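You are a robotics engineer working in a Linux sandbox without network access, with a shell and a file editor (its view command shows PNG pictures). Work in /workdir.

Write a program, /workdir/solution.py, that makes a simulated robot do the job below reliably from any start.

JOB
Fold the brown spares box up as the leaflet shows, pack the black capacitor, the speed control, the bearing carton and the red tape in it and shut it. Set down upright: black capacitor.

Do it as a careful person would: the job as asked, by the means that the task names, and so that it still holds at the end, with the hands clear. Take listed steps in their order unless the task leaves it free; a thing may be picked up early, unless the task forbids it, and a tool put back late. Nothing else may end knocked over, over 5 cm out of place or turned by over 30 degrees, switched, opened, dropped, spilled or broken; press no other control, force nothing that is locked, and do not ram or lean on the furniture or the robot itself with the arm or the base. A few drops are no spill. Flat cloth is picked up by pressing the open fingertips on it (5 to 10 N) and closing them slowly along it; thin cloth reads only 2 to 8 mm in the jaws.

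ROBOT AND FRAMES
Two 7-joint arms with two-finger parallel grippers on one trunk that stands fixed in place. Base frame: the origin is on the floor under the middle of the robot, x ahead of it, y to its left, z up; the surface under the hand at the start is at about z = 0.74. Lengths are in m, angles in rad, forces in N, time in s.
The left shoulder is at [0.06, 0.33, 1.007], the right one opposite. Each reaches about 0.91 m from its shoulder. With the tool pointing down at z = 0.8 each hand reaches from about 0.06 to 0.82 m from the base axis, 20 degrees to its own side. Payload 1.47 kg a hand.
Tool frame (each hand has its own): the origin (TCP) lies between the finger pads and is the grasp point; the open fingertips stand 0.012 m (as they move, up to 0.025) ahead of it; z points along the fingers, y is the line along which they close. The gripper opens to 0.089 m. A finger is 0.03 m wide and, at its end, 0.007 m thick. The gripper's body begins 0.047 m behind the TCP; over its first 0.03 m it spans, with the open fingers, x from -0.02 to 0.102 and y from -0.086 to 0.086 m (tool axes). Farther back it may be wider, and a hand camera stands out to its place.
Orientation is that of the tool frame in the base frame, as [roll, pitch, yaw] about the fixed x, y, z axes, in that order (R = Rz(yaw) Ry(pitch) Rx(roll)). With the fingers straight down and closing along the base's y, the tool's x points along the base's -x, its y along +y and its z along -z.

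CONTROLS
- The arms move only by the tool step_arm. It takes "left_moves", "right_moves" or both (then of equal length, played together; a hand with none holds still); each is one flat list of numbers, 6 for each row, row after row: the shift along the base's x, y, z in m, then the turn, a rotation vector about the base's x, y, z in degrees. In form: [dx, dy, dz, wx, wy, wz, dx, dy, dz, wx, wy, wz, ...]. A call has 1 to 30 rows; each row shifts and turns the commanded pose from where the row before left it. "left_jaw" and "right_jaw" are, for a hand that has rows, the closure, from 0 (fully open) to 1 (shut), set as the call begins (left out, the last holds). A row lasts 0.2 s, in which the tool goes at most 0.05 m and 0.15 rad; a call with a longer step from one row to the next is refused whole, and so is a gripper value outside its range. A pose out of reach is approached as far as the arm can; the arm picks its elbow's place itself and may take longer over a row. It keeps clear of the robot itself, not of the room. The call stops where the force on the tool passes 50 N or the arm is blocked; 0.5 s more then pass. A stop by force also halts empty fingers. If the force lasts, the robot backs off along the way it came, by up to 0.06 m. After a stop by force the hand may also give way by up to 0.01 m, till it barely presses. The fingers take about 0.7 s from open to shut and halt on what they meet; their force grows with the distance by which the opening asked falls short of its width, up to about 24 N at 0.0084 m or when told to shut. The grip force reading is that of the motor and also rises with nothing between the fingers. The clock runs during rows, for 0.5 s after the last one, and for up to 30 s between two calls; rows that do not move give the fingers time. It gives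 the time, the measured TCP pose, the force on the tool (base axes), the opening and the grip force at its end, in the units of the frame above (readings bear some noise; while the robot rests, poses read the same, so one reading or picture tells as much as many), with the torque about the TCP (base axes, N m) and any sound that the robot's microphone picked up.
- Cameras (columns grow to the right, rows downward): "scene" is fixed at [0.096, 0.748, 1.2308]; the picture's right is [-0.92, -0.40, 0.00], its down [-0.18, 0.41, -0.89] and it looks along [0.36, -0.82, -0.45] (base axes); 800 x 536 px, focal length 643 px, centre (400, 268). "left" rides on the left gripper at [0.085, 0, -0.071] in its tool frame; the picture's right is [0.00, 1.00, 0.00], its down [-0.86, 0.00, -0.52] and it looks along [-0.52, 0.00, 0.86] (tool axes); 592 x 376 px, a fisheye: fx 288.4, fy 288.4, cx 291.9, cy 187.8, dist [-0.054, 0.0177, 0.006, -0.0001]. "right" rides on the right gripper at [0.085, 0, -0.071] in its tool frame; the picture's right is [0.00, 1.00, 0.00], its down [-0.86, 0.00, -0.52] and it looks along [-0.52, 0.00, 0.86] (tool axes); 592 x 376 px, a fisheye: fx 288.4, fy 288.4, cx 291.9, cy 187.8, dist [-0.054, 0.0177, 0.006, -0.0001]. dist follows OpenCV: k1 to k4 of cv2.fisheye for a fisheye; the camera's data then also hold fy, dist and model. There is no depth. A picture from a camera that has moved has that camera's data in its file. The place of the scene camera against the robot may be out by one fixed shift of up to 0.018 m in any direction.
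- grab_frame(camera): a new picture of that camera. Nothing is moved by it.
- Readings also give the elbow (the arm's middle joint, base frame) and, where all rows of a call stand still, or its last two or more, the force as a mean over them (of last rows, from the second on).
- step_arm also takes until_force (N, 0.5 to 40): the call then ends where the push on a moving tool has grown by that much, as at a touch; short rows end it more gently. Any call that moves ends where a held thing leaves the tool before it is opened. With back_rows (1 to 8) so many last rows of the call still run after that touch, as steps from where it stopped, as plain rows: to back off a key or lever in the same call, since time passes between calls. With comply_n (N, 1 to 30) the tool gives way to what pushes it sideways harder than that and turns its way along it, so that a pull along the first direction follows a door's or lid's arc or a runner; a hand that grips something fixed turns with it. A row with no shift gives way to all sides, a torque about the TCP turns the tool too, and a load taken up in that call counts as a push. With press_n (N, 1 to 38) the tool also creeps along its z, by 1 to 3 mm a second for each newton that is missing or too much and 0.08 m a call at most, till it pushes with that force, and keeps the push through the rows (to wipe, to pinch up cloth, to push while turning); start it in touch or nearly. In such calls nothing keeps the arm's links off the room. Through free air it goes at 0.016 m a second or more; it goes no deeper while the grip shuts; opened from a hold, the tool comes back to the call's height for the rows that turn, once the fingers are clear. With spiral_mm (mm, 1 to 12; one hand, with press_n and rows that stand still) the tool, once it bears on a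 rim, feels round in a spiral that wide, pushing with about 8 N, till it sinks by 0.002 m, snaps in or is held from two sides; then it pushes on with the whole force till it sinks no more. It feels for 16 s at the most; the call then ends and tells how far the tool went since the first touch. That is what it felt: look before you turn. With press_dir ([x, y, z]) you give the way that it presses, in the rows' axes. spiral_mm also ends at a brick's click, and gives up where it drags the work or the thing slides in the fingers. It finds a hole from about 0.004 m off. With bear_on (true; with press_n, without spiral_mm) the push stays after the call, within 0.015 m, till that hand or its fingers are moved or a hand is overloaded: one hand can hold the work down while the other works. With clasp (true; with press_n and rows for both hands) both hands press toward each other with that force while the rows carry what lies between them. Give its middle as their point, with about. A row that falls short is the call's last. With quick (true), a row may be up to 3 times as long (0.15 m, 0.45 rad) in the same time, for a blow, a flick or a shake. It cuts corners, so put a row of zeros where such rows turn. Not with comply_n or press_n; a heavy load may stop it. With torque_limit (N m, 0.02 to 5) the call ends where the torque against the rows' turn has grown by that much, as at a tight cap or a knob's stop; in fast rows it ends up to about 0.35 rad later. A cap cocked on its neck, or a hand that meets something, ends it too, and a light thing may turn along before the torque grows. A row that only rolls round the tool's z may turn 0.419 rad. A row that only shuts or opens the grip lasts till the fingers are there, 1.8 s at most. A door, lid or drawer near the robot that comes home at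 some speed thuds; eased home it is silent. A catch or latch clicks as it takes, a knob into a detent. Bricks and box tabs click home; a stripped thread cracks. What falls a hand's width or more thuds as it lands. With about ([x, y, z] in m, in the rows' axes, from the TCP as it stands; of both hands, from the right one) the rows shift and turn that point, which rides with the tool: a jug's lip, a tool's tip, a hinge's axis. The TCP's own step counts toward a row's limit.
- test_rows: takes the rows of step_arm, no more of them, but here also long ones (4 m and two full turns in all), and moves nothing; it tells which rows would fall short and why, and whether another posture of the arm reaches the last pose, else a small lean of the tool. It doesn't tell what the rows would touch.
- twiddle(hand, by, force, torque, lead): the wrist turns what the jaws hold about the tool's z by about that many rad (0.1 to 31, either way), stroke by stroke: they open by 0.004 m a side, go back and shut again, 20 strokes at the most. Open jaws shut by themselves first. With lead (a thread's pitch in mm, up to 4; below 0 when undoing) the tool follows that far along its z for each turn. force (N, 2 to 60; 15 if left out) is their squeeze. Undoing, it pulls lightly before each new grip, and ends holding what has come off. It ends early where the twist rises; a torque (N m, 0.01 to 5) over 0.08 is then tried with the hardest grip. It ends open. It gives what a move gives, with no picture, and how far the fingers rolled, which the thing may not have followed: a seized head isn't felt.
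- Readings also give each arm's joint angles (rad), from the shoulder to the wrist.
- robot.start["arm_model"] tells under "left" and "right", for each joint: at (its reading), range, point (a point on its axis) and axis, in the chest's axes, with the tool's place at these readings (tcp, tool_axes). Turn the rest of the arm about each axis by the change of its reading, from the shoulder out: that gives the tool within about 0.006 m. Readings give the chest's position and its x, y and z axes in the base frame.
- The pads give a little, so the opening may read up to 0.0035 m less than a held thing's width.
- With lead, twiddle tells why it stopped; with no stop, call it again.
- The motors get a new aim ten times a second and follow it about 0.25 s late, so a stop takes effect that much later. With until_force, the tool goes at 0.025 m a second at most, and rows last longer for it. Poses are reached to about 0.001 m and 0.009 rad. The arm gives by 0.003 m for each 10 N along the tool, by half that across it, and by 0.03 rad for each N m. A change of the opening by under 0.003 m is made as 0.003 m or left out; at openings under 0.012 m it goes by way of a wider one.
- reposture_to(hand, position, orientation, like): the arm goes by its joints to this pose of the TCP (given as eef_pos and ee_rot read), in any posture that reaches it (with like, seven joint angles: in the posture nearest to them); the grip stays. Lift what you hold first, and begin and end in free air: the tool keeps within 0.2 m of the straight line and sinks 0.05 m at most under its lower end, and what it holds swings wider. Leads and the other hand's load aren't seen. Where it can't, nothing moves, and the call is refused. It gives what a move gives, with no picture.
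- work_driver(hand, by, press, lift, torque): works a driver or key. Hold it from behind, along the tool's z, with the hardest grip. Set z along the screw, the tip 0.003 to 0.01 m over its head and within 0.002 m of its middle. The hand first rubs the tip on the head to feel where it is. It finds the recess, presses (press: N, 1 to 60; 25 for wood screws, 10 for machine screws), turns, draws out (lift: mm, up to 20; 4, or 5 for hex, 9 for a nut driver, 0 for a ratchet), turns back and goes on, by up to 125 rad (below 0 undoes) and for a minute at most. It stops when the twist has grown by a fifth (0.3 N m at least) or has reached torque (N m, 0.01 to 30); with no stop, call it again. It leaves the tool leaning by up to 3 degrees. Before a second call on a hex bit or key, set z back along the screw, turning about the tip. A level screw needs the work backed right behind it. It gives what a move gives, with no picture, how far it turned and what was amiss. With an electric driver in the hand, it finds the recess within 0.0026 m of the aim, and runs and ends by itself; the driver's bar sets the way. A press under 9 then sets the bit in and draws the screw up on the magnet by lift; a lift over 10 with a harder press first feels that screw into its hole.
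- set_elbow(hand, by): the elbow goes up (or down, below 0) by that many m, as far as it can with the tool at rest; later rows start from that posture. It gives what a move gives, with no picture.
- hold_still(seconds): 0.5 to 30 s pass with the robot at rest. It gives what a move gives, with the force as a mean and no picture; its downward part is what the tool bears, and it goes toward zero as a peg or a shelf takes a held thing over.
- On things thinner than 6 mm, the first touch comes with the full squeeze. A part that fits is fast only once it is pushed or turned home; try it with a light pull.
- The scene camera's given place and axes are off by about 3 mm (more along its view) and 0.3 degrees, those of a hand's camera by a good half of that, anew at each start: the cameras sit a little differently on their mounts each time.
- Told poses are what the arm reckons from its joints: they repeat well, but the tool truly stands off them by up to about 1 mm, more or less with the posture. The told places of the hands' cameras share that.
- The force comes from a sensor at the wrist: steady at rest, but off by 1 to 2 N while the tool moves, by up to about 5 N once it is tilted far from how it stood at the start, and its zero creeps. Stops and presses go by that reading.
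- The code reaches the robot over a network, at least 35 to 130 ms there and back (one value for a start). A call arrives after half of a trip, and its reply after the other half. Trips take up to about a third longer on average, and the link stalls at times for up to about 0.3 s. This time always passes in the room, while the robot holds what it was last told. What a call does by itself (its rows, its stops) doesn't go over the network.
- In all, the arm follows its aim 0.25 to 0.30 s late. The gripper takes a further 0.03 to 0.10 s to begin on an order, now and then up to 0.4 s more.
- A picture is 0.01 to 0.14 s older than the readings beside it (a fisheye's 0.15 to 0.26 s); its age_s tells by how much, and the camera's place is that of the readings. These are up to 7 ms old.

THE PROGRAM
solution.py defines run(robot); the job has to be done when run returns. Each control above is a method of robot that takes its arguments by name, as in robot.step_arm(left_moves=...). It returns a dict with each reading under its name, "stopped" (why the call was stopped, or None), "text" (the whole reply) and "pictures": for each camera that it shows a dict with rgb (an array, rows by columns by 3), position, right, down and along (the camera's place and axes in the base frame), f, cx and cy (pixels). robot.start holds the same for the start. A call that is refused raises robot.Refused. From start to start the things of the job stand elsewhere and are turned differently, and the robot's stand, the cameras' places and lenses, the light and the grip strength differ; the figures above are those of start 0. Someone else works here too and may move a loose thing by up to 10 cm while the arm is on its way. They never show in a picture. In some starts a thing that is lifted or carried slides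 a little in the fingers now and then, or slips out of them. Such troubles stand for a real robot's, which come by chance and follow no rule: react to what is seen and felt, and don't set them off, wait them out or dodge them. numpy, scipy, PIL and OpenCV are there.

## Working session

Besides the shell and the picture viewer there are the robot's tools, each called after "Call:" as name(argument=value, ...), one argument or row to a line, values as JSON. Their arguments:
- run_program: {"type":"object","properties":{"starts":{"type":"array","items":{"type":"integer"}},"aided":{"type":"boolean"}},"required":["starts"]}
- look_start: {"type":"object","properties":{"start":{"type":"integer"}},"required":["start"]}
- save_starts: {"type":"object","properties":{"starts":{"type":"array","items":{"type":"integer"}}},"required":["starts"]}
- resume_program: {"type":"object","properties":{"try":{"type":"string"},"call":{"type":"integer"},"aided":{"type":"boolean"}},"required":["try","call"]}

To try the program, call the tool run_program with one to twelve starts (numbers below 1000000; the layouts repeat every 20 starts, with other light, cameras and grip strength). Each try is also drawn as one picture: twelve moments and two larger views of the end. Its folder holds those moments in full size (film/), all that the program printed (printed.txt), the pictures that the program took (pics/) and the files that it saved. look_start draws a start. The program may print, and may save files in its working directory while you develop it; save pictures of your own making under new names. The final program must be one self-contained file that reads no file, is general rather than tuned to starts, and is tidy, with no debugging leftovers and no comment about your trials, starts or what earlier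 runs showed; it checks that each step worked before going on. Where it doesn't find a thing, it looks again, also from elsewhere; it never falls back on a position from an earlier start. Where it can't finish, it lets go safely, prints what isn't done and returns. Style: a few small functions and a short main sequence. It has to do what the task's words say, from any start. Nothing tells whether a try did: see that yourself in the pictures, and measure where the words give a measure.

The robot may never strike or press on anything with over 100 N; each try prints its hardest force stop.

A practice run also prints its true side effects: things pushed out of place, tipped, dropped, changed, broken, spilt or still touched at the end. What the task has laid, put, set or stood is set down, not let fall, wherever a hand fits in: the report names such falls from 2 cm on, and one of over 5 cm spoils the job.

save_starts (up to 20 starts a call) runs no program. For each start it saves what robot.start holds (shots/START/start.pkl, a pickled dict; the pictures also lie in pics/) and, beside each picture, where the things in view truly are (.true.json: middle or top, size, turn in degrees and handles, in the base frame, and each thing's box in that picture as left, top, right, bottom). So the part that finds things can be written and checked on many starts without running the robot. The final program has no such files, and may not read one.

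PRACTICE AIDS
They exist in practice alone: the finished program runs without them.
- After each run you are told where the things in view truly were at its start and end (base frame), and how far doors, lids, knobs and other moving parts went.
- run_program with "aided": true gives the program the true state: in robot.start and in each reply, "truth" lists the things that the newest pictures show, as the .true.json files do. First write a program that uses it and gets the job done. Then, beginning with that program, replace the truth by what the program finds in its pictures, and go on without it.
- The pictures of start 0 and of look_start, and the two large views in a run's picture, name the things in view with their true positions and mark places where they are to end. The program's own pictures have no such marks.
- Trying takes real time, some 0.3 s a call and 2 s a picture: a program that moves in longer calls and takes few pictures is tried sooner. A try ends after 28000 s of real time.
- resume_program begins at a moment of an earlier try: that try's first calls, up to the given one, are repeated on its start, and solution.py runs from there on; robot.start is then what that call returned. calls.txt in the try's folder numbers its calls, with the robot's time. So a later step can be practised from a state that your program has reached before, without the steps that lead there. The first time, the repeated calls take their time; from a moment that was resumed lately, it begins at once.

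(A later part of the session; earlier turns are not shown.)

```bash
cd /workdir; cat p/d_pack.py p/e_main.py p/dev_truth.py; cat mk2.sh tr.sh ed.py
```

```text
# ---------------------------------------------------------------- packing

def footprint_gap(points, name, place):
    """How far level points keep from a spare."""
    local = np.abs(Frame(*place[:2], place[3]).of(points)[:, 1::-1]) - np.array(SPARES[name][0][:2]) / 2
    return np.linalg.norm(np.maximum(local, 0), axis=1).min()


def choose_grip(hand, name, places):
    """The heading for the hand's camera and the width between the fingers that leave them most room."""
    (length, width, _), place = SPARES[name][0], places[name]
    outward = heading(place[:2] - hand.shoulder)

    def merit(grip):
        frame = Frame(*place[:2], grip[0])
        fingers = frame.at([(s * (grip[1] / 2 + v), u, 0) for s in (-1, 1) for v in (10, 22) for u in (-25, -5, 15)])
        room = min([footprint_gap(fingers, other, places[other]) for other in places if other != name] + [10])
        turn = abs(wrap(grip[0] - outward - 35))
        return room - turn / 30 - 99 * (turn > 92) - grip[1] / 6

    turns = range(0, 360, 15 if name == "red tape" else 90)
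    return max([(place[3] + turn, length if turn % 180 else width) for turn in turns], key=merit)


def pack(arms, box, name):
    hand, (size, (v, u)) = arms.right, SPARES[name]
    tilt = np.clip((np.linalg.norm(box.frame.at([v, u, 0])[:2] - hand.shoulder) - 672) / 3.5, 8, 27)
    tips = 3 + 15 * polar(tilt)[1]
    arms.withdraw([arms.left], 480, box.place[1] + 130)
    places = find_spares(arms, box, name)
    out = places[name][:2] - hand.shoulder
    hand.fly(Frame(*hand.shoulder, heading(out)).tool([0, 520, 170], U))
    for _ in range(5):
        place, (yaw, width) = places[name], choose_grip(hand, name, places)
        grip = Frame(*place[:2], yaw).tool([0, 3, place[2] - TABLE + tips], U, (0, -tilt), width)
        hand.fly(lifted(grip, 52), gap=width + 22)
        places = look_closely(arms, box, name, places)
        if np.linalg.norm((places[name] - place)[:2]) < 3:
            break
    else:
        raise Trouble(f"the {name} does not keep its place")
    hand.go(grip, step=15)
    hand.pinch(width - 4, width + 3, name)
    clear = 68 if box.lid_side < 0 else max(on_lid(box.angles["back"], box.angles["lid"], 153, 42)[1] + 18, 68)
    over = lambda z: box.rightward.tool([v, u * box.lid_side - 3, z + tips], -U, (0, tilt), width)
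    hand.fly(lifted(grip, clear + TABLE - place[2]), over(clear), over(CARD + 16))
    hand.feel(over(CARD - 5), newtons=3)
    hand.jaws(width + 14)
    hand.fly(over(clear))


# ---------------------------------------------------------------- the job

def at_edge(box):
    return box.overhang > 0.5 * box.wanted_overhang + 7


def perform(arms, box, step, *arguments, expect={}, done=None, tries=3):
    """Do a step, look whether the creases now stand within the expected angles, and else try again."""
    for _ in range(tries):
        step(arms, box, *arguments)
        look_at_box(arms, box, step.__name__)
        if all(low <= box.angles[name] <= high for name, (low, high) in expect.items()) and (done is None or done(box)):
            return
    raise Trouble(f"could not {step.__name__.replace('_', ' ')}")


def fold(arms, box):
    if not at_edge(box):
        perform(arms, box, push_to_edge, done=at_edge, tries=8)
    perform(arms, box, crease_far_side, expect={"far": (10, 50)})
    perform(arms, box, fold_near_side, expect={"near": (75, 100)})
    perform(arms, box, move_to_work_place)
    perform(arms, box, fold_far_side, expect={"far": (75, 100)})
    for end in ENDS:
        for side in SIDES:
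            perform(arms, box, fold_ear, SIDES[side], ENDS[end], expect={f"{side} {end} ear": (78, 110)})
    perform(arms, box, roll_front, done=lambda box: box.latched, tries=1)
    if box.lid_side < 0:
        perform(arms, box, move_to_middle)
    perform(arms, box, raise_back, 88, expect={"back": (25, 60)})
    for side in SIDES:
        perform(arms, box, fold_wing, SIDES[side], expect={side + " wing": (25, 60)})
    perform(arms, box, fold_flap, expect={"flap": (82, 110)})
    perform(arms, box, raise_back, 42, expect={"back": (10, 40)})


def shut(arms, box):
    perform(arms, box, crease_lid, expect={"back": (35, 70), "lid": (15, 50)})
    if box.lid_side > 0:
        perform(arms, box, move_to_middle)
    perform(arms, box, tuck_wings, expect={"back": (80, 95), "lid": (55, 80)}, tries=1)
    perform(arms, box, press_lid_shut, expect={"lid": (86, 96)}, tries=1)


def run(robot):
    arms = Arms(robot)
    box = survey(arms)
    fold(arms, box)
    for name in SPARES:
        perform(arms, box, pack, name)
    shut(arms, box)

import pickle
np.set_printoptions(suppress=True, precision=1, linewidth=200)
EDGES = {(479,177):285,(524,255):340,(598,137):430,(589,152):378,(637,304):450,(473,209):335,(601,200):450,(520,246):400,(464,246):280,(487,237):325,(601,348):385,(555,196):385,(526,193):385,(539,297):335,(367,205):230,(467,227):290,(416,212):270,(621,338):390,(608,299):385,(429,166):280}
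LOG, TRUE, SHOWN = [], {}, {}
def shot(arms, tag, cams):
    pics, T = [], {}
    for c in cams:
        r = arms.robot.grab_frame(camera=c)
        p = dict(r["pictures"][c]); p["rgb"] = cv2.imencode(".png", p["rgb"])[1]; p["cam"] = c
        pics.append(p)
        T.update({t["name"]: t for t in r["truth"]})
    TRUE.update(T)
    LOG.append(dict(tag=tag, pics=pics, truth=T, poses=[arms.left.pose, arms.right.pose], open=[arms.left.opening, arms.right.opening]))
    pickle.dump(LOG[-1], open("look%03d.pkl" % len(LOG), "wb"))
    return T
def true_place(T):
    T = {n[17:]: t for n, t in T.items() if n.startswith("brown spares box")}
    pts = [((0, 0), T[""]["centre"])]
    for n, q in (("left side", (-96.5, 0)), ("right side", (96.5, 0)), ("front wall", (0, -81.3)), ("back wall", (0, 81.6))):
        if n in T: pts.append((q, T[n]["pivot"]))
    a = np.array([complex(*p[0]) for p in pts]); c = np.array([complex(*p[1][:2]) for p in pts]) * 1e3
    w = ((c - c.mean()) * np.conj(a - a.mean())).sum() + 3000 * np.exp(1j * np.radians(T[""]["yaw"]))
    w /= abs(w)
    o = c.mean() - w * a.mean()
    return np.array([o.real, o.imag, wrap(np.degrees(np.angle(w)) + 90)])
def true_angles(T, lid_side):
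    N = dict(zip(("right", "left"), ("near", "far")[::lid_side]))
    M = {"front wall": "front", "wall top": "top", "inner wall": "inner", "back wall": "back", "lid": "lid", "lid flap": "flap"}
    for a, b in N.items():
        M.update({a + " side": b, a + " front ear": b + " front ear", a + " back ear": b + " back ear", a + " lid wing": b + " wing"})
    return {M[n[17:]]: t["now"] for n, t in T.items() if n[17:] in M}
def survey(arms):
    arms.left.go(arms.left.aim, gap=OPEN)
    for h in (arms.left, arms.right):
        h.straighten(h.view(500, 0 if h is arms.right else 150))
    print("J", arms.left.reading("joint angles"), arms.right.reading("joint angles"))
    T = shot(arms, "survey", ("scene", "left", "right"))
    place = true_place(T)
    edge = EDGES[min(EDGES, key=lambda k: np.hypot(*(place[:2] - k)))]
    if "spares board" in T:
        t = T["spares board"]
        board = Frame(*np.array(t["centre"][:2]) * 1e3, t["yaw"]).at([(a * 100, b * 85, 0) for a in (-1, 1) for b in (-1, 1)])
    else:
        board = np.array([TRUE[n]["centre"] for n in SPARES]) * 1e3 + 60 * Y
    box = Box(arms, place, edge, board)
    look_at_box(arms, box, "first")
    print("edge", edge, "work", np.array(box.work_place))
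    return box
def look_at_box(arms, box, tag):
    arms.withdraw([arms.left, arms.right], *box.place[:2])
    T = shot(arms, tag, ("left", "right"))
    box.place = true_place(T)
    import sys
    box.angles.update({k: np.mean(v) + .123 for k, v in sys._getframe(1).f_locals.get("expect", {}).items()})
    box.angles.update(true_angles(T, box.lid_side))
    new = {"".join(w[0] for w in k.split()) if " " in k else k: round(v) for k, v in box.angles.items() if abs(SHOWN.get(k, 0) - v) > 2.5}
    SHOWN.update({k: v for k, v in box.angles.items() if abs(SHOWN.get(k, 0) - v) > 2.5})
    print("%d %s %d,%d,%d" % (arms.reply["clock"], tag[-9:], *box.place.round()), *["%s%d" % kv for kv in new.items()])
def true_spares():
    return {n: np.r_[np.array(TRUE[n]["centre"][:2]) * 1e3, TRUE[n]["foot_top_z"][0] * 1e3, TRUE[n]["yaw"]] for n in SPARES}
def find_spares(arms, box, name):
    x, y, _ = box.board.mean(0)
    if name == "speed control": arms.right.fly(Frame(0.4 * x + 330, y, -90).tool([0, 0, 190], -V, ((x - 430) / 10, 0)), gap=OPEN)
    shot(arms, "board", ("right",))
    return true_spares()
def look_closely(arms, box, name, places):
    shot(arms, "close " + name, ("right",))
    return true_spares()
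_play = Arms.play
TRACE = open("trace.txt", "w")
def play(self, rows, options):
    import sys
    _play(self, rows, options)
    f, names = sys._getframe(1), []
    while f and f.f_code.co_name not in ("perform", "run"):
        names.append("%s:%d" % (f.f_code.co_name, f.f_lineno)); f = f.f_back
    extra = [l[:200] for l in self.reply["text"].split("\n") if not l.startswith(("clock", "left_", "right_", "chest", "left joints", "right joints", "hardest", "stops so"))]
    print("%.0f" % self.reply["clock"], names[-1], *["%s %s F%s g%.1f e%d J%s" % (h.name[0], h.pose[0] - TABLE * Z, h.force, h.opening, h.reading("elbow")[1] * 1e3, h.reading("joint angles")) for h in rows[0]], *extra, file=TRACE, flush=True)
Arms.play = play

_run = run
def run(robot):
    import traceback
    try: _run(robot)
    except Exception as e: print("FAIL", repr(e)[:200], *["%s:%d" % (f.name, f.lineno) for f in traceback.extract_tb(e.__traceback__)][3:])
cd /workdir; cat $(for a in "$@"; do echo p/$a*.py; done) > solution.py; python3 -m py_compile solution.py
# tr.sh RUN regex [from,to]
grep -E "$2" /workdir/runs/$1*/trace.txt | sed 's/ e-*[0-9]* J\[[^]]*\]//g; s/  */ /g; s/\[ /[/g; s/ \]/]/g; s/; the commanded pose.*//; s/the force on the tool changed by as much as was asked/touch/' | cut -c1-${W:-190} | sed -n "${3:-1,\$}p"
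def sub(f,a,b):
    import glob
    f=f if '.' in f else glob.glob('p/%s*.py'%f)[0]
    s=open(f).read(); assert a in s,(f,a); open(f,'w').write(s.replace(a,b))
```

```bash
cd /workdir; ls src; cat src/t7.py; ls runs | tail -30
```

```text
base.py
dev.py
frame.py
t1.py
t10.py
t11.py
t12.py
t13.py
t2.py
t3.py
t4.py
t5.py
t6.py
t7.py
t8.py
t9.py
V, U = np.array([1., 0]), np.array([0., 1])
def wait(b, s):
    b.last = b.r.hold_still(seconds=s)
def sides(b):
    f = tframe(b.last)
    P = lambda v, z, lean=35, u=10: f.tool([v, u, z], -U, (lean, 22), face=(-6, 0, 0))
    b.go(dict(left=[f.tool([-163, 62, 15], -V, gap=89), f.tool([-122, 0, 12], -V, (-5, 0), gap=89)], right=P(165, 60)), gap=dict(right=0))
    hold_down(b, "left", f.tool([-122, 0, 4], -V, (-5, 0), gap=89), 22)
    arc = lambda a: P(*(polar(a) * 240 + (-114, -18)))
    b.go(dict(right=[P(165, -18), P(126, -18)] + [arc(a) for a in np.linspace(8, 48, 6)]), step=15)
    wait(b, 6)
    st(b, f, "tilt", "right")
    b.go(dict(right=[arc(x) for x in np.linspace(48, 0, 5)] + [P(165, -18)]), step=25)
    b.go(dict(left=f.tool([-122, 0, 45], -V, (-5, 0), gap=89)), step=8)
    st(b, f, "down", "right")
    f = tframe(b.last)
    b.go(dict(left=[f.tool([-35, 0, 45], -V, gap=89), f.tool([-35, 0, 12], -V, gap=89)]))
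    hold_down(b, "left", f.tool([-35, 0, 2.6], -V, gap=89), 25)
    path = [(139, -15), (130, -3), (122, 8), (112, 18), (100, 27, 30), (90, 33, 25), (78, 30, 20), (70, 22, 20), (66, 15, 20)]
    b.go(dict(right=[P(*p) for p in path]), step=6)
    wait(b, 10)
    st(b, f, "near", "right")
    b.go(dict(right=[P(85, 40, 20), P(125, 50, 20), P(125, 75, 20)]), step=15)
    st(b, f, "off", "right")
    f = tframe(b.last)
    Q = lambda v, z: f.tool([v - 15, 0, z + 2.5], -V, (0, -25))
    b.go(dict(left=[f.tool([-35, 0, 60], -V, gap=89), Q(-150, 60)]))
    b.go(dict(left=[Q(-150, 60), Q(-150, 20)], right=[P(40, 75, 10), P(40, 15, 10)]), gap=dict(left=0))
    hold_down(b, "right", P(40, 8, 10), 25)
    b.sync(["left"])
    path = [(-150, 4)] + [(-96.5 - 47 * polar(a)[0] + 5, 47 * polar(a)[1] - 14) for a in (23, 35, 50, 70, 90)]
    b.go(dict(left=[Q(*p) for p in path[:2]]), step=6)
    st(b, f, "far", "left")
    for p in path[2:]:
        b.go(dict(left=Q(*p)), step=6)
        st(b, f, "far", "left")
    b.go(dict(left=[Q(*p) for p in ((-78, 30), (-70, 22), (-66, 15))]), step=6)
    wait(b, 10)
    st(b, f, "far", "left")
    b.go(dict(left=[Q(-85, 40), Q(-115, 50), Q(-115, 75)]), step=15)
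    b.go(dict(right=P(40, 75, 10)))
    st(b, f, "off", "left")
def ears(b):
    for hand, other, e in (("left", "right", -1), ("right", "left", 1)):
        f = tframe(b.last)
        H = lambda z: f.tool([0, -e * 50, z], -U, (0, -e * 20), gap=89)
        E = lambda s, a, n, z, gap=60: f.tool([s * (100 - n), e * (78 - a), z], -U, (0, e * 10), gap=gap)
        b.go({other: H(80), hand: E(1, -45, -58, 80)}, gap={hand: 60, other: 89})
        b.go({other: H(15)})
        hold_down(b, other, H(7.5), 15)
        for s in (1, -1):
            b.go({hand: [E(s, -45, -58, 75), E(s, -45, -58, 24)] + [E(s, a, n - 33, 24) for a, n in ((-42, 15), (-25, 38), (0, 42), (17, 36))]}, step=[45, 25, 12, 12, 12, 12])
            st(b, f, "ear", hand)
            b.go({hand: [E(s, 19, 2, 24, 8)] * 1}, step=1, gap={hand: 8})
            st(b, f, "sq", hand)
            b.go({hand: [E(s, 19, 2, 25, 30), E(s, 19, 2, 75, 60)]}, step=[1, 15], gap={hand: 60})
            st(b, f, "off", hand)
        b.go({other: H(80)})

def back_ears(b):
    hand, other, e = "right", "left", 1
    f = tframe(b.last)
    H = lambda z: f.tool([0, -e * 50, z], -U, (0, -e * 20), gap=89)
    E = lambda s, a, n, z, gap=60: f.tool([s * (100 - n), e * (78 - a), z], -U, (0, e * 10), gap=gap)
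    for s in (1, -1):
        b.go({hand: [E(s, -40, -70, 75), E(s, -40, -70, 24)] + [E(s, a, n - 33, 24) for a, n in ((-42, 15), (-25, 38), (0, 42), (17, 36))]}, step=[45, 25, 12, 12, 12, 12])
        b.go({hand: [E(s, 19, 3, 22, 8)]}, step=.5, gap={hand: 8})
        st(b, f, "sq", hand)
        b.go({hand: [E(s, 19, 34, 24), E(s, 19, 34, 75, 60)]}, step=[12, 15], gap={hand: 60})
    b.go({other: H(80)})
    st(b, f, "off")
def front_crease(b):
    f = tframe(b.last)
    K = lambda z, gap=0: f.tool([96.5, 0, z], -U, (0, 20), gap=gap)
    F = lambda w, z, lean=45, v=65: f.tool([v, -81.5 - w, z], -V, (0, -lean), face=(0, 6, 0))
    b.go(dict(left=[f.tool([0, -180, 90], -U, (0, -20)), F(125, 70)]), gap=dict(left=0))
    b.go(dict(left=F(125, 30), right=[K(75, 40), K(25, 40)]), gap=dict(right=40))
    b.sync()
    b.go(dict(left=F(120, 11), right=K(25)), step=4, gap=dict(right=0))
    b.go(dict(right=K(55)), step=10)
    st(b, f, "tip", "right")
    b.go(dict(left=F(88, 11)), step=10)
    st(b, f, "under", "left", "right")
    b.go(dict(left=[F(86, 18), F(84, 25)], right=[K(25), K(17)]), step=6)
    st(b, f, "down", "left", "right")
    b.go(dict(left=[F(*(polar(a) * 86)) for a in (30, 45, 60, 75, 88)]), step=8)
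    st(b, f, "up", "left", "right")
    b.go(dict(left=[F(*(polar(a) * 86)) for a in (70, 50, 30)] + [F(115, 30, v=0)]), step=20)
    b.go(dict(right=K(25)), step=4)
    b.go(dict(right=[K(26), K(75, 40)]), step=[.3, 20], gap=dict(right=40))
    st(b, f, "off")
def front(b):
    f = tframe(b.last)
    H = lambda z: f.tool([0, 40, z], -V, (0, 35))
    F = lambda w, z, lean, gap=0: f.tool([0, -81.5 - w, z], -V, (0, -lean), gap=gap, face=(0, gap / 2 + 6, 0))
    b.go(dict(right=[H(90), H(15)]), gap=dict(right=0))
    hold_down(b, "right", H(6), 22)
    b.go(dict(left=[F(*(polar(a) * 86), 45 - a / 5) for a in (20, 35, 50, 65, 78, 90)]), step=12)
    st(b, f, "up", "left")
    for a in (130, 170):
        b.go(dict(left=[F(*(polar(x) * 39 + (0, 50)), max(0, 25 - (x - 90) / 3)) for x in (a - 25, a - 12, a)]), step=8)
        st(b, f, a, "left")
    b.go(dict(left=F(-36, 33, 0)), step=6)
    wait(b, 4)
    st(b, f, "pre", "left")
    snap(b, "left")
    b.go(dict(left=F(-32, 53, 0)), step=6)
    b.go(dict(left=F(-40, 54, 0, 40)), gap=dict(left=40))
    st(b, f, "open", "left")
    snap(b, "left")
    for z in (30, 15):
        b.go(dict(left=F(-42, z, 0, 40)), step=5)
        st(b, f, z, "left")
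    snap(b, "left")
    b.go(dict(left=f.tool([0, -78.2, 15], -V, gap=9)), step=6, gap=dict(left=0))
    st(b, f, "sq", "left")
    snap(b, "left")
    b.go(dict(left=[f.tool([0, -78.2, 16], -V, gap=9), f.tool([0, -78.2, 80], -V, gap=9)]), step=[.3, 20], gap=dict(left=40))
    st(b, f, "off", "left")
    snap(b, "left")
def run(robot):
    b = Bot(robot)
    back_ears(b)
    front_crease(b)
    snap(b)
    front(b)
    snap(b)
023_start3
024_start3
025_start3
026_start3
027_start3
028_start3
029_start3
030_start3
031_start3
032_start3
033_start3
034_start3
035_start3
036_start3
037_start3
038_start3
039_start0
039_start14
039_start4
039_start6
040_start6
041_start6
042_start6
043_start6
044_start14
044_start4
044_start6
045_start14
046_start14
046_start4
```

```bash
cd /workdir; sh tr.sh 046_start14 'roll_front'; echo; sh tr.sh 046_start4 'roll_front'
```

```text
264 roll_front:453 r [341.5 215.4 85.7] F[0.8 0.2 0.3] g40.1
266 roll_front:453 r [340.4 214. 25.2] F[0.7 0.3 0.3] g40.1
267 roll_front:453 r [340.4 213.6 24.7] F[0.4 0.1 0.3] g2.9
269 roll_front:453 l [376.2 422.8 85.] F[0.1 0.6 0.6] g0.0
270 roll_front:453 l [376.7 422.7 8.2] F[0.2 0.3 0.4] g0.0
272 roll_front:453 r [340.9 214. 56.7] F[0.6 0.1 -0.1] g2.9
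273 roll_front:453 l [376.8 388.7 7.5] F[-0.1 1.8 0.3] g0.0
274 roll_front:453 r [341.3 214.8 30.8] F[0.6 -0.8 1.] g2.9
275 roll_front:453 r [341. 214.3 30.6] F[0.5 0. 0.4] g40.1
276 roll_front:453 r [341.1 213.9 84.2] F[0.6 -0.2 0.1] g40.1
280 roll_front:454 r [438.3 173.1 85.4] F[0.2 -0.1 0.5] g0.0
281 roll_front:454 r [439.4 172.7 15.4] F[0.3 -0.3 0.7] g0.0
283 roll_front:454 r [439.6 172. 5.1] F[1.3 1. 13.4] g0.0
284 roll_front:454 r [439.7 172. 4.8] F[0.3 1. 19.8] g0.0
289 roll_front:455 l [432.7 304.4 87.] F[-4.8 2.8 9.4] g0.0
293 roll_front:456 l [437.7 265.8 46.2] F[-7.2 -1.1 26.5] g0.0
299 roll_front:459 l [435.9 272.8 55.] F[0.9 0.4 3.6] g0.0
300 roll_front:460 l [435. 284.5 55.1] F[0. 0.7 2.7] g40.1
302 roll_front:461 l [436.1 282.2 17.3] F[0.3 -1.7 4.4] g40.3
303 roll_front:462 l [436.2 282.2 14.4] F[-4.1 -12.9 15.9] g29.3
304 roll_front:463 l [437.1 283.7 15.2] F[0.5 2.4 2.5] g21.1 stopped in row 2 (right hand): the force on the tool passed its limit at 50 N (the readings are from after the stop)

305 roll_front:453 l [433.1 255.2 84.7] F[-0.1 0. 0.1] g39.6
306 roll_front:453 l [432. 255.9 24.7] F[-0.1 0. 0.] g39.6
308 roll_front:453 l [431.8 256. 24.6] F[0.2 -0.1 0.2] g2.9
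311 roll_front:453 r [530.6 68.5 84.2] F[0.1 -0.2 -0.2] g0.0
312 roll_front:453 r [530.6 68.3 7.5] F[0.2 0.2 0.1] g0.0
314 roll_front:453 l [431.4 255.3 56.7] F[0. -0.4 -0.7] g2.9
316 roll_front:453 r [520.1 100.8 7.7] F[-0.2 -1.1 -0.4] g0.0
317 roll_front:453 l [432.4 255.5 31.9] F[-0.2 0.3 0.8] g2.9
318 roll_front:453 l [432.4 255.2 31.] F[-0.3 0.2 0.2] g40.0
319 roll_front:453 l [431.6 255.2 85.4] F[-0.3 -0.2 0.1] g40.0
323 roll_front:454 l [512.6 325.2 84.6] F[-0.1 -0.3 0.1] g0.0
324 roll_front:454 l [512.7 325.9 15.3] F[0.1 0.1 0.1] g0.0
326 roll_front:454 l [511.5 326.1 3.] F[1.6 -0.7 14.] g0.0
327 roll_front:454 l [511.4 326. 2.8] F[-1.3 -0.2 22.3] g0.0
332 roll_front:455 r [543.2 192.9 90.2] F[-9.3 -13.4 5.6] g0.0
336 roll_front:456 r [542.1 233.6 54.1] F[-2.1 -6.8 15.1] g0.0
342 roll_front:459 r [540.2 227.7 59.] F[0.3 -1.7 1.3] g0.0
343 roll_front:460 r [544.2 216.6 59.3] F[0.4 -1.3 1.2] g40.0
346 roll_front:461 r [544.4 223.4 29.6] F[0.2 1.3 10.1] g43.2
347 roll_front:462 r [547.7 212.3 19.] F[1.4 -3.3 8.7] g26.8
349 roll_front:463 r [547.6 202.4 19.] F[-0.4 -1.3 0.4] g0.0
350 roll_front:467 r [549.1 202.4 18.5] F[-0.2 -8.1 3.4] g29.5
352 roll_front:468 r [546.5 205.8 70.6] F[0.2 -1.5 0.3] g29.5
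353 roll_front:469 r [546.9 206.3 70.8] F[0.2 -0.4 0.6] g0.0
355 roll_front:470 r [548. 210.6 48.] F[0.2 -3.2 5.2] g0.0
356 roll_front:472 r [546.9 208.7 69.9] F[-0.2 -0.8 0.4] g0.0
```

```bash
cd /workdir; for r in 026 027 028 029 030; do echo == $r; cat runs/${r}_start3/printed.txt | cut -c1-200; done; ls runs/046_start14 runs/046_start14/film; cat runs/046_start14/printed.txt runs/046_start4/printed.txt
```

```text
== 026
110 l(-0.5,-92.9,78.4|0.4,-2.6,0.4|g40) BW 3 FW 91 IW 7 LBE 74 LFE 92 LS 76 RBE 82 RFE 91 RS 92 WT 9 box 469,158,746 179 t3
130 l(-0.3,-82.8,74.9|0.1,-3.2,2.0|g41) BW 2 FW 91 IW 12 LBE 74 LFE 93 LS 76 RBE 81 RFE 95 RS 92 WT 15 box 469,158,744 179 t2
150 l(-0.4,-74.0,67.4|-0.7,-3.4,2.7|g42) BW 1 FW 91 IW 13 LBE 73 LFE 94 LS 76 LW 1 RBE 81 RFE 95 RS 92 WT 19 box 469,158,742 179 t0
== 027
sq r(96.6,59.8,21.3|-0.7,1.1,-1.1|g9) LFE 85 LS 75 RBE 172 RFE 86 RS 86 box 473,158,742 179 t0
sq r(-95.6,59.5,21.6|3.3,1.1,-0.1|g8) BW 1 LBE 172 LFE 85 LS 88 RBE 93 RFE 86 RS 87 box 473,158,741 179 t0
off LBE 93 LFE 85 LS 82 RBE 92 RFE 86 RS 87 box 472,158,741 179 t0
tip r(96.7,0.7,54.7|0.9,-0.3,0.0|g3) BW 2 LBE 93 LFE 85 LS 82 RBE 92 RFE 86 RS 82 box 471,158,758 179 t8
under l(64.6,-173.6,6.8|-0.1,-0.7,-0.3|g0) r(96.5,0.9,54.5|1.1,0.0,-0.2|g3) BW 2 FW 4 IW 2 LBE 93 LFE 85 LS 82 RBE 92 RFE 86 RS 82 WT 2 box 471,157,758 179 t8
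down l(64.5,-170.1,21.2|0.4,-2.7,-0.9|g0) r(95.7,-0.5,24.5|3.4,3.9,16.1|g3) BW 2 FW 17 IW 7 LBE 93 LFE 85 LS 82 RBE 92 RFE 86 RS 91 WT 8 box 473,158,744 178 t2
up l(64.5,-89.0,82.1|0.2,-2.0,0.4|g0) r(95.3,-0.8,24.4|2.8,3.5,15.7|g3) BW 2 FW 83 IW 6 LBE 93 LFE 88 LS 82 RBE 92 RFE 89 RS 92 WT 7 box 473,159,744 178 t2
off BW 1 FW 39 IW 1 LBE 93 LFE 88 LS 82 RBE 92 RFE 89 RS 87 WT 1 box 472,158,741 179 t0
 hold 1 [ 0.   0.  20.8]
up l(-0.5,-87.3,83.8|-0.8,-1.5,-0.4|g0) BW 1 FW 88 IW 4 LBE 93 LFE 89 LS 82 RBE 92 RFE 89 RS 87 WT 5 box 472,158,741 179 t0
130 l(-1.0,-63.4,80.2|-0.6,-4.5,1.4|g0) BW 1 FW 91 IW 13 LBE 93 LFE 97 LS 82 RBE 92 RFE 108 RS 86 WT 22 box 472,158,741 179 t0
170 l(-1.8,-48.3,60.4|-0.7,-2.0,4.0|g0) BW 1 FW 91 IW 14 LBE 93 LFE 99 LS 84 RBE 92 RFE 108 RS 86 WT 61 box 472,158,741 179 t0
pre l(-1.9,-49.1,38.0|1.1,1.3,7.2|g0) BW 1 FW 90 IW 18 LBE 93 LFE 92 LS 91 RBE 92 RFE 91 RS 91 WT 98 box 472,158,741 179 t0
open l(-0.2,-66.8,54.3|-0.1,-0.1,1.6|g40) BW 1 FW 84 IW 10 LBE 93 LFE 91 LS 87 LW 1 RBE 92 RFE 92 RS 87 WT 81 box 472,158,741 179 t0
30 l(-0.7,-65.0,33.1|1.3,0.4,6.2|g41) BW 1 FW 87 IW 25 LBE 93 LFE 92 LS 91 LW 1 RBE 92 RFE 92 RS 91 WT 94 box 472,158,741 179 t0
15 l(-1.3,-64.6,17.2|-0.4,1.4,4.4|g41) BW 1 FW 88 IW 48 LBE 93 LFE 90 LS 91 LW 1 RBE 92 RFE 90 RS 91 WT 93 box 472,158,741 179 t0
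sq l(-1.3,-73.5,17.3|-0.7,6.2,1.7|g20) BW 1 FW 89 IW 73 LBE 93 LFE 90 LS 89 LW 1 RBE 92 RFE 90 RS 90 WT 89 box 472,158,741 179 t0
off l(0.1,-78.7,80.4|-0.2,-0.2,-0.3|g40) BW 1 FW 51 IW 38 LBE 93 LFE 87 LS 82 LW 1 RBE 92 RFE 89 RS 87 WT 56 box 472,158,741 179 t0
== 028
sq 27.9 l(-1.3,-73.6,16.0|-2.6,4.2,5.3|g20) BW 1 FW 89 IW 72 LBE 93 LFE 90 LS 90 RBE 92 RFE 90 RS 90 WT 90 box 472,158,741 179 t0
wait 27.7 l(-1.2,-74.8,16.2|-1.6,2.2,3.7|g18) BW 1 FW 89 IW 84 LBE 93 LFE 90 LS 89 RBE 92 RFE 90 RS 90 WT 82 box 472,158,741 179 t0
up 27.6 l(-0.7,-75.5,17.2|-3.8,1.9,-2.5|g16) BW 1 FW 89 IW 91 LBE 93 LFE 90 LS 89 RBE 92 RFE 90 RS 90 WT 78 box 472,159,742 179 t0
back 27.8 l(-0.6,-76.8,16.1|-0.8,-0.4,5.0|g14) BW 1 FW 89 IW 99 LBE 93 LFE 90 LS 88 RBE 92 RFE 90 RS 89 WT 73 box 472,159,741 179 t0
pull 27.9 l(-0.7,-79.3,16.1|-1.0,11.8,4.4|g9) BW 1 FW 90 IW 109 LBE 93 LFE 90 LS 88 RBE 92 RFE 90 RS 88 WT 71 box 472,159,741 179 t0
back 27.6 l(-0.7,-79.4,16.1|-0.0,-3.8,6.2|g9) BW 1 FW 90 IW 108 LBE 93 LFE 90 LS 88 RBE 92 RFE 90 RS 88 WT 72 box 472,159,741 179 t0
down 27.9 l(-0.7,-79.3,15.6|11.0,-6.1,30.8|g10) BW 1 FW 90 IW 105 LBE 93 LFE 90 LS 89 RBE 92 RFE 90 RS 89 WT 76 box 472,159,741 179 t0
back 27.7 l(-1.0,-79.4,15.5|1.7,-4.0,9.1|g10) BW 1 FW 90 IW 103 LBE 93 LFE 90 LS 89 RBE 92 RFE 90 RS 89 WT 77 box 472,159,741 179 t0
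open 0.0 l(0.6,-77.4,5.7|-0.3,-0.3,-0.3|g28) BW 1 FW 90 IW 101 LBE 93 LFE 90 LS 89 RBE 92 RFE 90 RS 89 WT 78 box 472,159,741 179 t0
sq 28.0 l(1.0,-79.2,5.8|-0.6,-2.3,1.6|g9) BW 1 FW 90 IW 102 LBE 93 LFE 90 LS 89 RBE 92 RFE 90 RS 89 WT 78 box 472,159,741 179 t0
== 029
  ! stopped in row 3 (left hand): the held thing left the tool; the commanded pose is now the measured one
Traceback (most recent call last):
  File "solution.py", line 265, in run
    latch(b, f)
    ~~~~~^^^^^^
  File "solution.py", line 202, in latch
    b.go(dict(left=G(-73, 6)), step=6, gap=dict(left=26)); rep("half")
    ~~~~^^^^^^^^^^^^^^^^^^^^^^^^^^^^^^^^^^^^^^^^^^^^^^^^^
  File "solution.py", line 88, in go
    if "until_force" not in kw: raise RuntimeError("stopped")
                                ^^^^^^^^^^^^^^^^^^^^^^^^^^^^^
RuntimeError: stopped
== 030
  ! stopped in row 3 (left hand): the held thing left the tool; the commanded pose is now the measured one
half 1.7 l(-0.6,-72.6,7.0|-0.1,2.8,2.4|g26) BW 1 FW 89 IW 61 LBE 93 LFE 90 LID -1 LS 90 RBE 92 RFE 90 RS 91 WT 97 box 472,160,741 179 t0
sq 27.8 l(0.6,-82.2,9.0|-1.6,3.0,-6.7|g12) FW 90 IW 109 LBE 93 LFE 90 LID -1 LS 88 RBE 92 RFE 90 RS 88 WT 69 box 471,163,744 179 t2
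wiggle 27.6 l(0.7,-84.1,9.5|-1.4,5.8,-9.9|g12) BW 1 FW 90 IW 108 LBE 93 LFE 90 LID -1 LS 88 RBE 92 RFE 90 RS 88 WT 71 box 471,165,745 179 t2
wiggle 27.7 l(0.4,-84.2,9.6|-1.2,4.9,-9.4|g12) BW 1 FW 90 IW 106 LBE 93 LFE 90 LID -1 LS 88 RBE 92 RFE 90 RS 88 WT 73 box 471,165,745 179 t2
wiggle 28.1 l(0.4,-84.4,9.8|-1.3,5.7,-9.0|g12) BW 1 FW 90 IW 104 LBE 93 LFE 90 LID -1 LS 89 RBE 92 RFE 90 RS 89 WT 74 box 471,166,745 179 t3
wiggle 28.3 l(0.3,-84.4,10.0|-1.5,4.7,-9.6|g12) BW 1 FW 90 IW 103 LBE 93 LFE 90 LID -1 LS 89 RBE 92 RFE 90 RS 89 WT 76 box 471,166,745 179 t2
open 0.1 l(-0.3,-78.3,69.5|0.1,-0.1,-0.4|g30) BW 1 FW 90 IW 102 LBE 93 LFE 90 LID -1 LS 89 RBE 92 RFE 90 RS 89 WT 77 box 472,167,741 179 t0
  ! heard: click, click
press 22.1 l(-0.8,-74.2,43.4|2.4,-0.8,6.8|g0) BW 1 FW 90 IW 98 LBE 93 LFE 90 LID -1 LS 89 RBE 92 RFE 90 RS 89 WT 81 box 472,167,741 179 t0
off 21.6 l(-0.7,-79.0,64.7|-0.4,0.3,-0.4|g0) BW 1 FW 90 IW 98 LBE 93 LFE 90 LID -1 LS 89 RBE 92 RFE 90 RS 89 WT 81 box 472,167,741 179 t0
hold 27.4 l(0.4,-80.9,21.7|-0.4,-4.1,-0.1|g10) BW 1 FW 90 IW 99 LBE 93 LFE 90 LID -1 LS 89 RBE 92 RFE 90 RS 89 WT 81 box 472,161,742 179 t0
['stopped', 'text', 'clock', 'chest position', 'chest axes', 'truth', 'pictures']
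pinch l(0.4,-90.8,19.6|0.1,0.8,0.5|g10) r(116.4,189.2,178.0|1.3,-2.0,2.4|g3) FW 90 IW 99 LBE 93 LFE 90 LS 89 RBE 92 RS 89 WT 81 box 471,173,787 179 t34
up l(-0.9,-79.4,21.4|0.4,-2.7,6.0|g10) r(115.5,82.4,162.8|1.0,2.4,4.4|g3) BW 84 FW 90 IW 99 LFE 90 LID 7 LS 89 RBE 92 RS 89 WT 81 box 472,159,741 179 t0
twist l(-1.1,-78.7,21.1|-2.1,-1.9,5.4|g10) r(99.7,186.4,125.6|1.7,-0.8,1.4|g3) FW 90 IW 99 LBE 93 LFE 90 LID 1 LS 89 RBE 92 RS 89 RW 69 WT 81 box 473,159,742 179 t0
far l(-0.0,-77.7,20.6|-1.6,0.1,5.1|g10) r(-115.9,201.9,108.0|1.2,-0.9,1.6|g50) BW 29 FW 90 IW 99 LBE 93 LFE 90 LS 89 LW 1 RBE 92 RS 89 RW 32 WT 81 box 472,157,741 179 t0
twist l(0.5,-77.9,20.3|-0.3,-0.6,3.5|g10) r(-99.8,186.2,125.7|1.6,-1.1,1.4|g0) BW 28 FW 90 IW 99 LBE 93 LFE 90 LS 89 LW 1 RBE 92 RS 89 RW 32 WT 81 box 471,158,742 179 t0
flap l(0.6,-77.9,19.8|2.3,-0.7,4.7|g10) r(1.0,242.6,146.0|1.5,-0.8,1.6|g0) BW 28 FW 90 IW 99 LBE 93 LFE 90 LS 89 LW 1 RBE 92 RS 89 RW 32 WT 82 box 471,158,742 179 t0
flat l(0.3,-77.9,19.6|0.3,0.1,1.4|g10) r(1.0,286.9,15.5|1.4,-0.2,0.6|g0) BW 6 FW 90 IW 99 LBE 93 LFE 90 LID -3 LS 89 LW 1 RBE 92 RS 89 RW 32 WT 82 box 471,158,742 179 t0
let go r(1.1,286.7,16.1|1.2,-0.3,0.7|g0) BW 9 FW 90 IW 98 LBE 93 LFE 90 LID -3 LS 89 LW 1 RBE 92 RS 89 RW 32 WT 82 box 471,158,746 179 t3
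 hold 1 [-0.2 -0.4 21.1]
held l(-0.2,204.9,10.1|0.4,0.3,20.6|g0) BW 10 LBE 93 LS 89 LW 1 RBE 92 RS 89 RW 32 box 471,157,756 179 t10
runs/046_start14:
calls.txt
film
film.png
look001.pkl
look002.pkl
look003.pkl
look004.pkl
look005.pkl
look006.pkl
look007.pkl
look008.pkl
look009.pkl
look010.pkl
look011.pkl
pics
printed.txt
solution.py
trace.txt

runs/046_start14/film:
00_0s.png
01_17s.png
02_35s.png
03_59s.png
04_77s.png
05_99s.png
06_127s.png
07_154s.png
08_186s.png
09_220s.png
10_264s.png
11_304s.png
J [ 0.1 -0.2 -0.   2.2 -0.   1.   0.1] [ 0.4 -0.2 -0.   2.1 -0.1  1.   0.4]
11 first 367,205,-96
edge 230 work [450. 230.]
26 h_to_edge 354,202,-92
59 _far_side 350,197,-90 far15
93 near_side 351,198,-89 near88
107 ork_place 451,229,-90
145 _far_side 447,226,-89 far88
176 fold_ear 444,223,-89 nfe94
206 fold_ear 441,219,-89 ffe94
229 fold_ear 440,220,-88 nbe94
260 fold_ear 438,217,-88 fbe95
FAIL Trouble('stopped in row 2 (right hand): the force on the tool passed its limit at 50 N (the readings are from after the stop); the commanded pose is now the measured one') perform:683 roll_front:463 go:119 go:224
J [ 0.1 -0.2 -0.   2.2 -0.   1.   0.1] [ 0.4 -0.2 -0.1  2.1 -0.1  1.   0.4]
12 first 637,304,80
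edge 450 work [552.  272.1]
33 h_to_edge 586,307,83
50 h_to_edge 564,299,89
86 _far_side 565,299,89 far30
122 near_side 563,300,89 near83
136 ork_place 551,273,90
177 _far_side 549,270,91 far88
202 fold_ear 546,270,91 nfe94
234 fold_ear 529,289,107 nfe91 far94 ffe94
267 fold_ear 527,286,106 nbe94
302 fold_ear 525,283,106 nfe88 far82 fbe94
358 oll_front 524,310,112 top13 inner3 nfe94 far67
FAIL Trouble('could not roll front') perform:687
```

```bash
cd /workdir; cat src/base.py src/dev.py | head -150; cat tools.py tile.py
```

```text
import re
import numpy as np
import cv2
from scipy.spatial.transform import Rotation as Rot

np.set_printoptions(suppress=True, precision=1, linewidth=200)
HANDS = ("left", "right")
X, Y, Z = np.eye(3)
FLIP = np.diag([1.0, -1.0, -1.0])
SHOULDER = {"left": np.array([60.0, 330.0]), "right": np.array([60.0, -330.0])}
TIP = 24.7


def rot(axis, deg):
    a = np.asarray(axis, float)
    return Rot.from_rotvec(a / np.linalg.norm(a) * np.radians(deg)).as_matrix()


def wrap(deg):
    return (deg + 180) % 360 - 180


def heading(v):
    return np.degrees(np.arctan2(v[1], v[0]))


def split(hand, p, R):
    """Lean (a level rotation vector) and the camera's heading, unwrapped over the wrist's range."""
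    axis = np.cross(-Z, R[:, 2])
    lean = axis / (np.linalg.norm(axis) + 1e-12) * np.arccos(np.clip(-R[2, 2], -1, 1))
    out = heading(p[:2] - SHOULDER[hand])
    return lean, out + wrap(heading(Rot.from_rotvec(-lean).apply(R[:, 0])) - out)


class Bot:
    def __init__(self, robot):
        self.r = robot
        self.last = robot.start
        if "left_eef_pos" not in self.last:
            self.last = robot.hold_still(seconds=0.5)
        self.aim = {}
        self.sync()

    def pose(self, h):
        R = Rot.from_euler("xyz", self.last[h + "_ee_rot"]).as_matrix()
        return np.array(self.last[h + "_eef_pos"]) * 1e3 + R[:, 2] * TIP, R

    def force(self, h):
        return np.array(self.last[h + "_contact_force"])

    def sync(self, hands=HANDS):
        for h in hands:
            self.aim[h] = self.pose(h)

    def between(self, start, goal, step, turn):
        ends = {h: (split(h, *start[h]), split(h, *goal[h])) for h in goal}
        n = 1
        for h, ((l0, a0), (l1, a1)) in ends.items():
            angle = np.linalg.norm(l1 - l0) + np.radians(abs(a1 - a0))
            way = np.linalg.norm(goal[h][0] - start[h][0])
            n = max(n, way / step, (way + TIP * angle) / 48, angle / turn)
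        n = int(np.ceil(n - 1e-6))
        for s in np.arange(1, n + 1) / n:
            yield {h: (start[h][0] + s * (goal[h][0] - start[h][0]),
                       Rot.from_rotvec(l0 + s * (l1 - l0)).as_matrix() @ rot(Z, a0 + s * (a1 - a0)) @ FLIP)
                   for h, ((l0, a0), (l1, a1)) in ends.items()}

    def go(self, ways, step=45, turn=0.14, gap={}, **kw):
        ways = {h: w if isinstance(w, list) else [w] for h, w in ways.items()}
        poses = [{h: self.aim[h] for h in ways}]
        for i in range(max(map(len, ways.values()))):
            s = step[i] if isinstance(step, (list, tuple)) else step
            poses += self.between(poses[-1], {h: w[min(i, len(w) - 1)] for h, w in ways.items()}, s, turn)
        poses = poses[1:]
        while poses:
            part, poses = poses[:30], poses[30:]
            args = {h + "_jaw": float(np.clip(1 - g / 88.8, 0, 1)) for h, g in gap.items()}
            for h in ways:
                rows = []
                for a, c in zip([self.aim] + part, part):
                    (p0, R0), (p1, R1) = a[h], c[h]
                    rows += [*(p1 - p0 - TIP * (R1 - R0)[:, 2]) / 1e3, *Rot.from_matrix(R1 @ R0.T).as_rotvec(degrees=True)]
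                args[h + "_moves"] = [float(v) for v in rows]
            self.last = self.r.step_arm(**args, **kw)
            self.aim.update(part[-1])
            for l in self.last["text"].split("\n"):
                if not l.startswith(("clock", "left_", "right_", "chest", "left joints", "right joints", "hardest", "stops so")): print("  !", l[:170])
            slip = re.search(r"row (\d+) .*held thing left", self.last["text"])
            if slip:
                self.sync(ways)
                rest = part[int(slip[1]) - 1:]
                poses = [*self.between(self.aim, rest[0], 20, turn), *rest[1:], *poses]
                continue
            if self.last["stopped"]:
                self.sync(ways)
                if "until_force" not in kw: raise RuntimeError("stopped")
                return False
            short = [h for h in ways if h + " hand out of reach" in self.last["text"]]
            if short:
                self.sync(short)
                raise RuntimeError("short")
        return True
SHORT = {"left side": "LS", "right side": "RS", "left front ear": "LFE", "right front ear": "RFE", "left back ear": "LBE", "right back ear": "RBE",
         "front wall": "FW", "wall top": "WT", "inner wall": "IW", "back wall": "BW", "lid": "LID", "left lid wing": "LW", "right lid wing": "RW", "lid flap": "FL"}
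SEEN = {}
def tsum(r):
    out = []
    for t in r.get("truth") or []:
        n = t["name"]
        if n == "brown spares box":
            out.append("box %d,%d,%d %d t%d" % (*np.round(np.array(t["centre"]) * 1e3), t["yaw"], t.get("tilt")))
        elif n[17:] in SHORT:
            out.append("%s %d" % (SHORT[n[17:]], round(t["now"])))
    new = [o for o in sorted(out) if SEEN.get(o.split()[0]) != o]
    SEEN.update({o.split()[0]: o for o in out})
    return " ".join(new)
def tbox(r):
    T = {t["name"]: t for t in r["truth"]}
    t = T["brown spares box"]
    return np.array([t["centre"][0], t["centre"][1], 0.74]) * 1e3, rot(Z, t["yaw"])
def f1(v):
    return ",".join("%.1f" % x for x in v)
def tframe(r):
    T = {t["name"][17:]: t for t in r["truth"] if t["name"].startswith("brown spares box")}
    pts = [((0, 0), T[""]["centre"])]
    for n, q in (("left side", (-96.5, 0)), ("right side", (96.5, 0)), ("front wall", (0, -81.5)), ("back wall", (0, 81.5))):
        if n in T: pts.append((q, T[n]["pivot"]))
    a = np.array([complex(*p[0]) for p in pts]); c = np.array([complex(*p[1][:2]) for p in pts]) * 1e3
    w = ((c - c.mean()) * np.conj(a - a.mean())).sum() + 3000 * np.exp(1j * np.radians(T[""]["yaw"]))
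    w /= abs(w)
    o = c.mean() - w * a.mean()
    return Frame(o.real, o.imag, np.degrees(np.angle(w)) + 90)
def st(b, f, tag, *hands):
    print(tag, *["%s(%s|%s|g%.0f)" % (h[0], f1(f.of(b.pose(h)[0])), f1(b.force(h) @ f.B), b.last[h + "_opening"] * 1e3) for h in hands], tsum(b.last))
def snap(b, cam="scene"):
    r = b.r.grab_frame(camera=cam)
    b.last["truth"] = r.get("truth")
V, U = np.array([1., 0]), np.array([0., 1])
def wait(b, s):
    b.last = b.r.hold_still(seconds=s)
def jaw(b, h, g, rows=1):
    b.go({h: [b.aim[h]] * rows}, gap={h: g})
def ang(n):
    return float(SEEN[n].split()[1])
import numpy as np, cv2, json, pickle
def project(pic, P):
    d = np.asarray(P, float) - np.asarray(pic["position"])
    x, y, z = d @ np.asarray(pic["right"]), d @ np.asarray(pic["down"]), d @ np.asarray(pic["along"])
    if pic.get("model") == "fisheye":
        r = np.hypot(x, y) + 1e-12
        t = np.arctan2(r, z); k = pic["dist"]; t2 = t * t
        s = t * (1 + t2 * (k[0] + t2 * (k[1] + t2 * (k[2] + t2 * k[3])))) / r
    else:
        s = 1 / np.maximum(z, 1e-6)
    return np.stack([pic["cx"] + pic["f"] * x * s, pic["cy"] + pic.get("fy", pic["f"]) * y * s], -1)
def load(path):
    p = json.load(open(path[:-4] + ".json")); p["rgb"] = cv2.imread(path)[:, :, ::-1].copy(); return p
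def ortho(pic, o, ex, ey, us, vs):
    U, V = np.meshgrid(us, vs)
    uv = project(pic, o + U[..., None] * ex + V[..., None] * ey).astype(np.float32)
    return cv2.remap(pic["rgb"], uv[..., 0] - .5, uv[..., 1] - .5, cv2.INTER_CUBIC)
import sys,glob,cv2,numpy as np
run=sorted(glob.glob('runs/*'))[-1] if sys.argv[1]=='.' else glob.glob('runs/'+sys.argv[1]+'*')[0]
fs=sorted(glob.glob(run+'/pics/*'+(sys.argv[2] if len(sys.argv)>2 else '')+'.png'))
if len(sys.argv)>3: fs=eval('fs['+sys.argv[3]+']')
ims=[cv2.putText(cv2.resize(cv2.imread(f),(520,330),interpolation=cv2.INTER_AREA),f.split('/')[-1],(5,18),0,.5,(0,255,255)) for f in fs]
n=3 if len(ims)>4 or len(ims)==3 else min(2,len(ims))
while len(ims)%n: ims.append(ims[0]*0)
cv2.imwrite('v/a.png',np.vstack([np.hstack(ims[i:i+n]) for i in range(0,len(ims),n)]))
```

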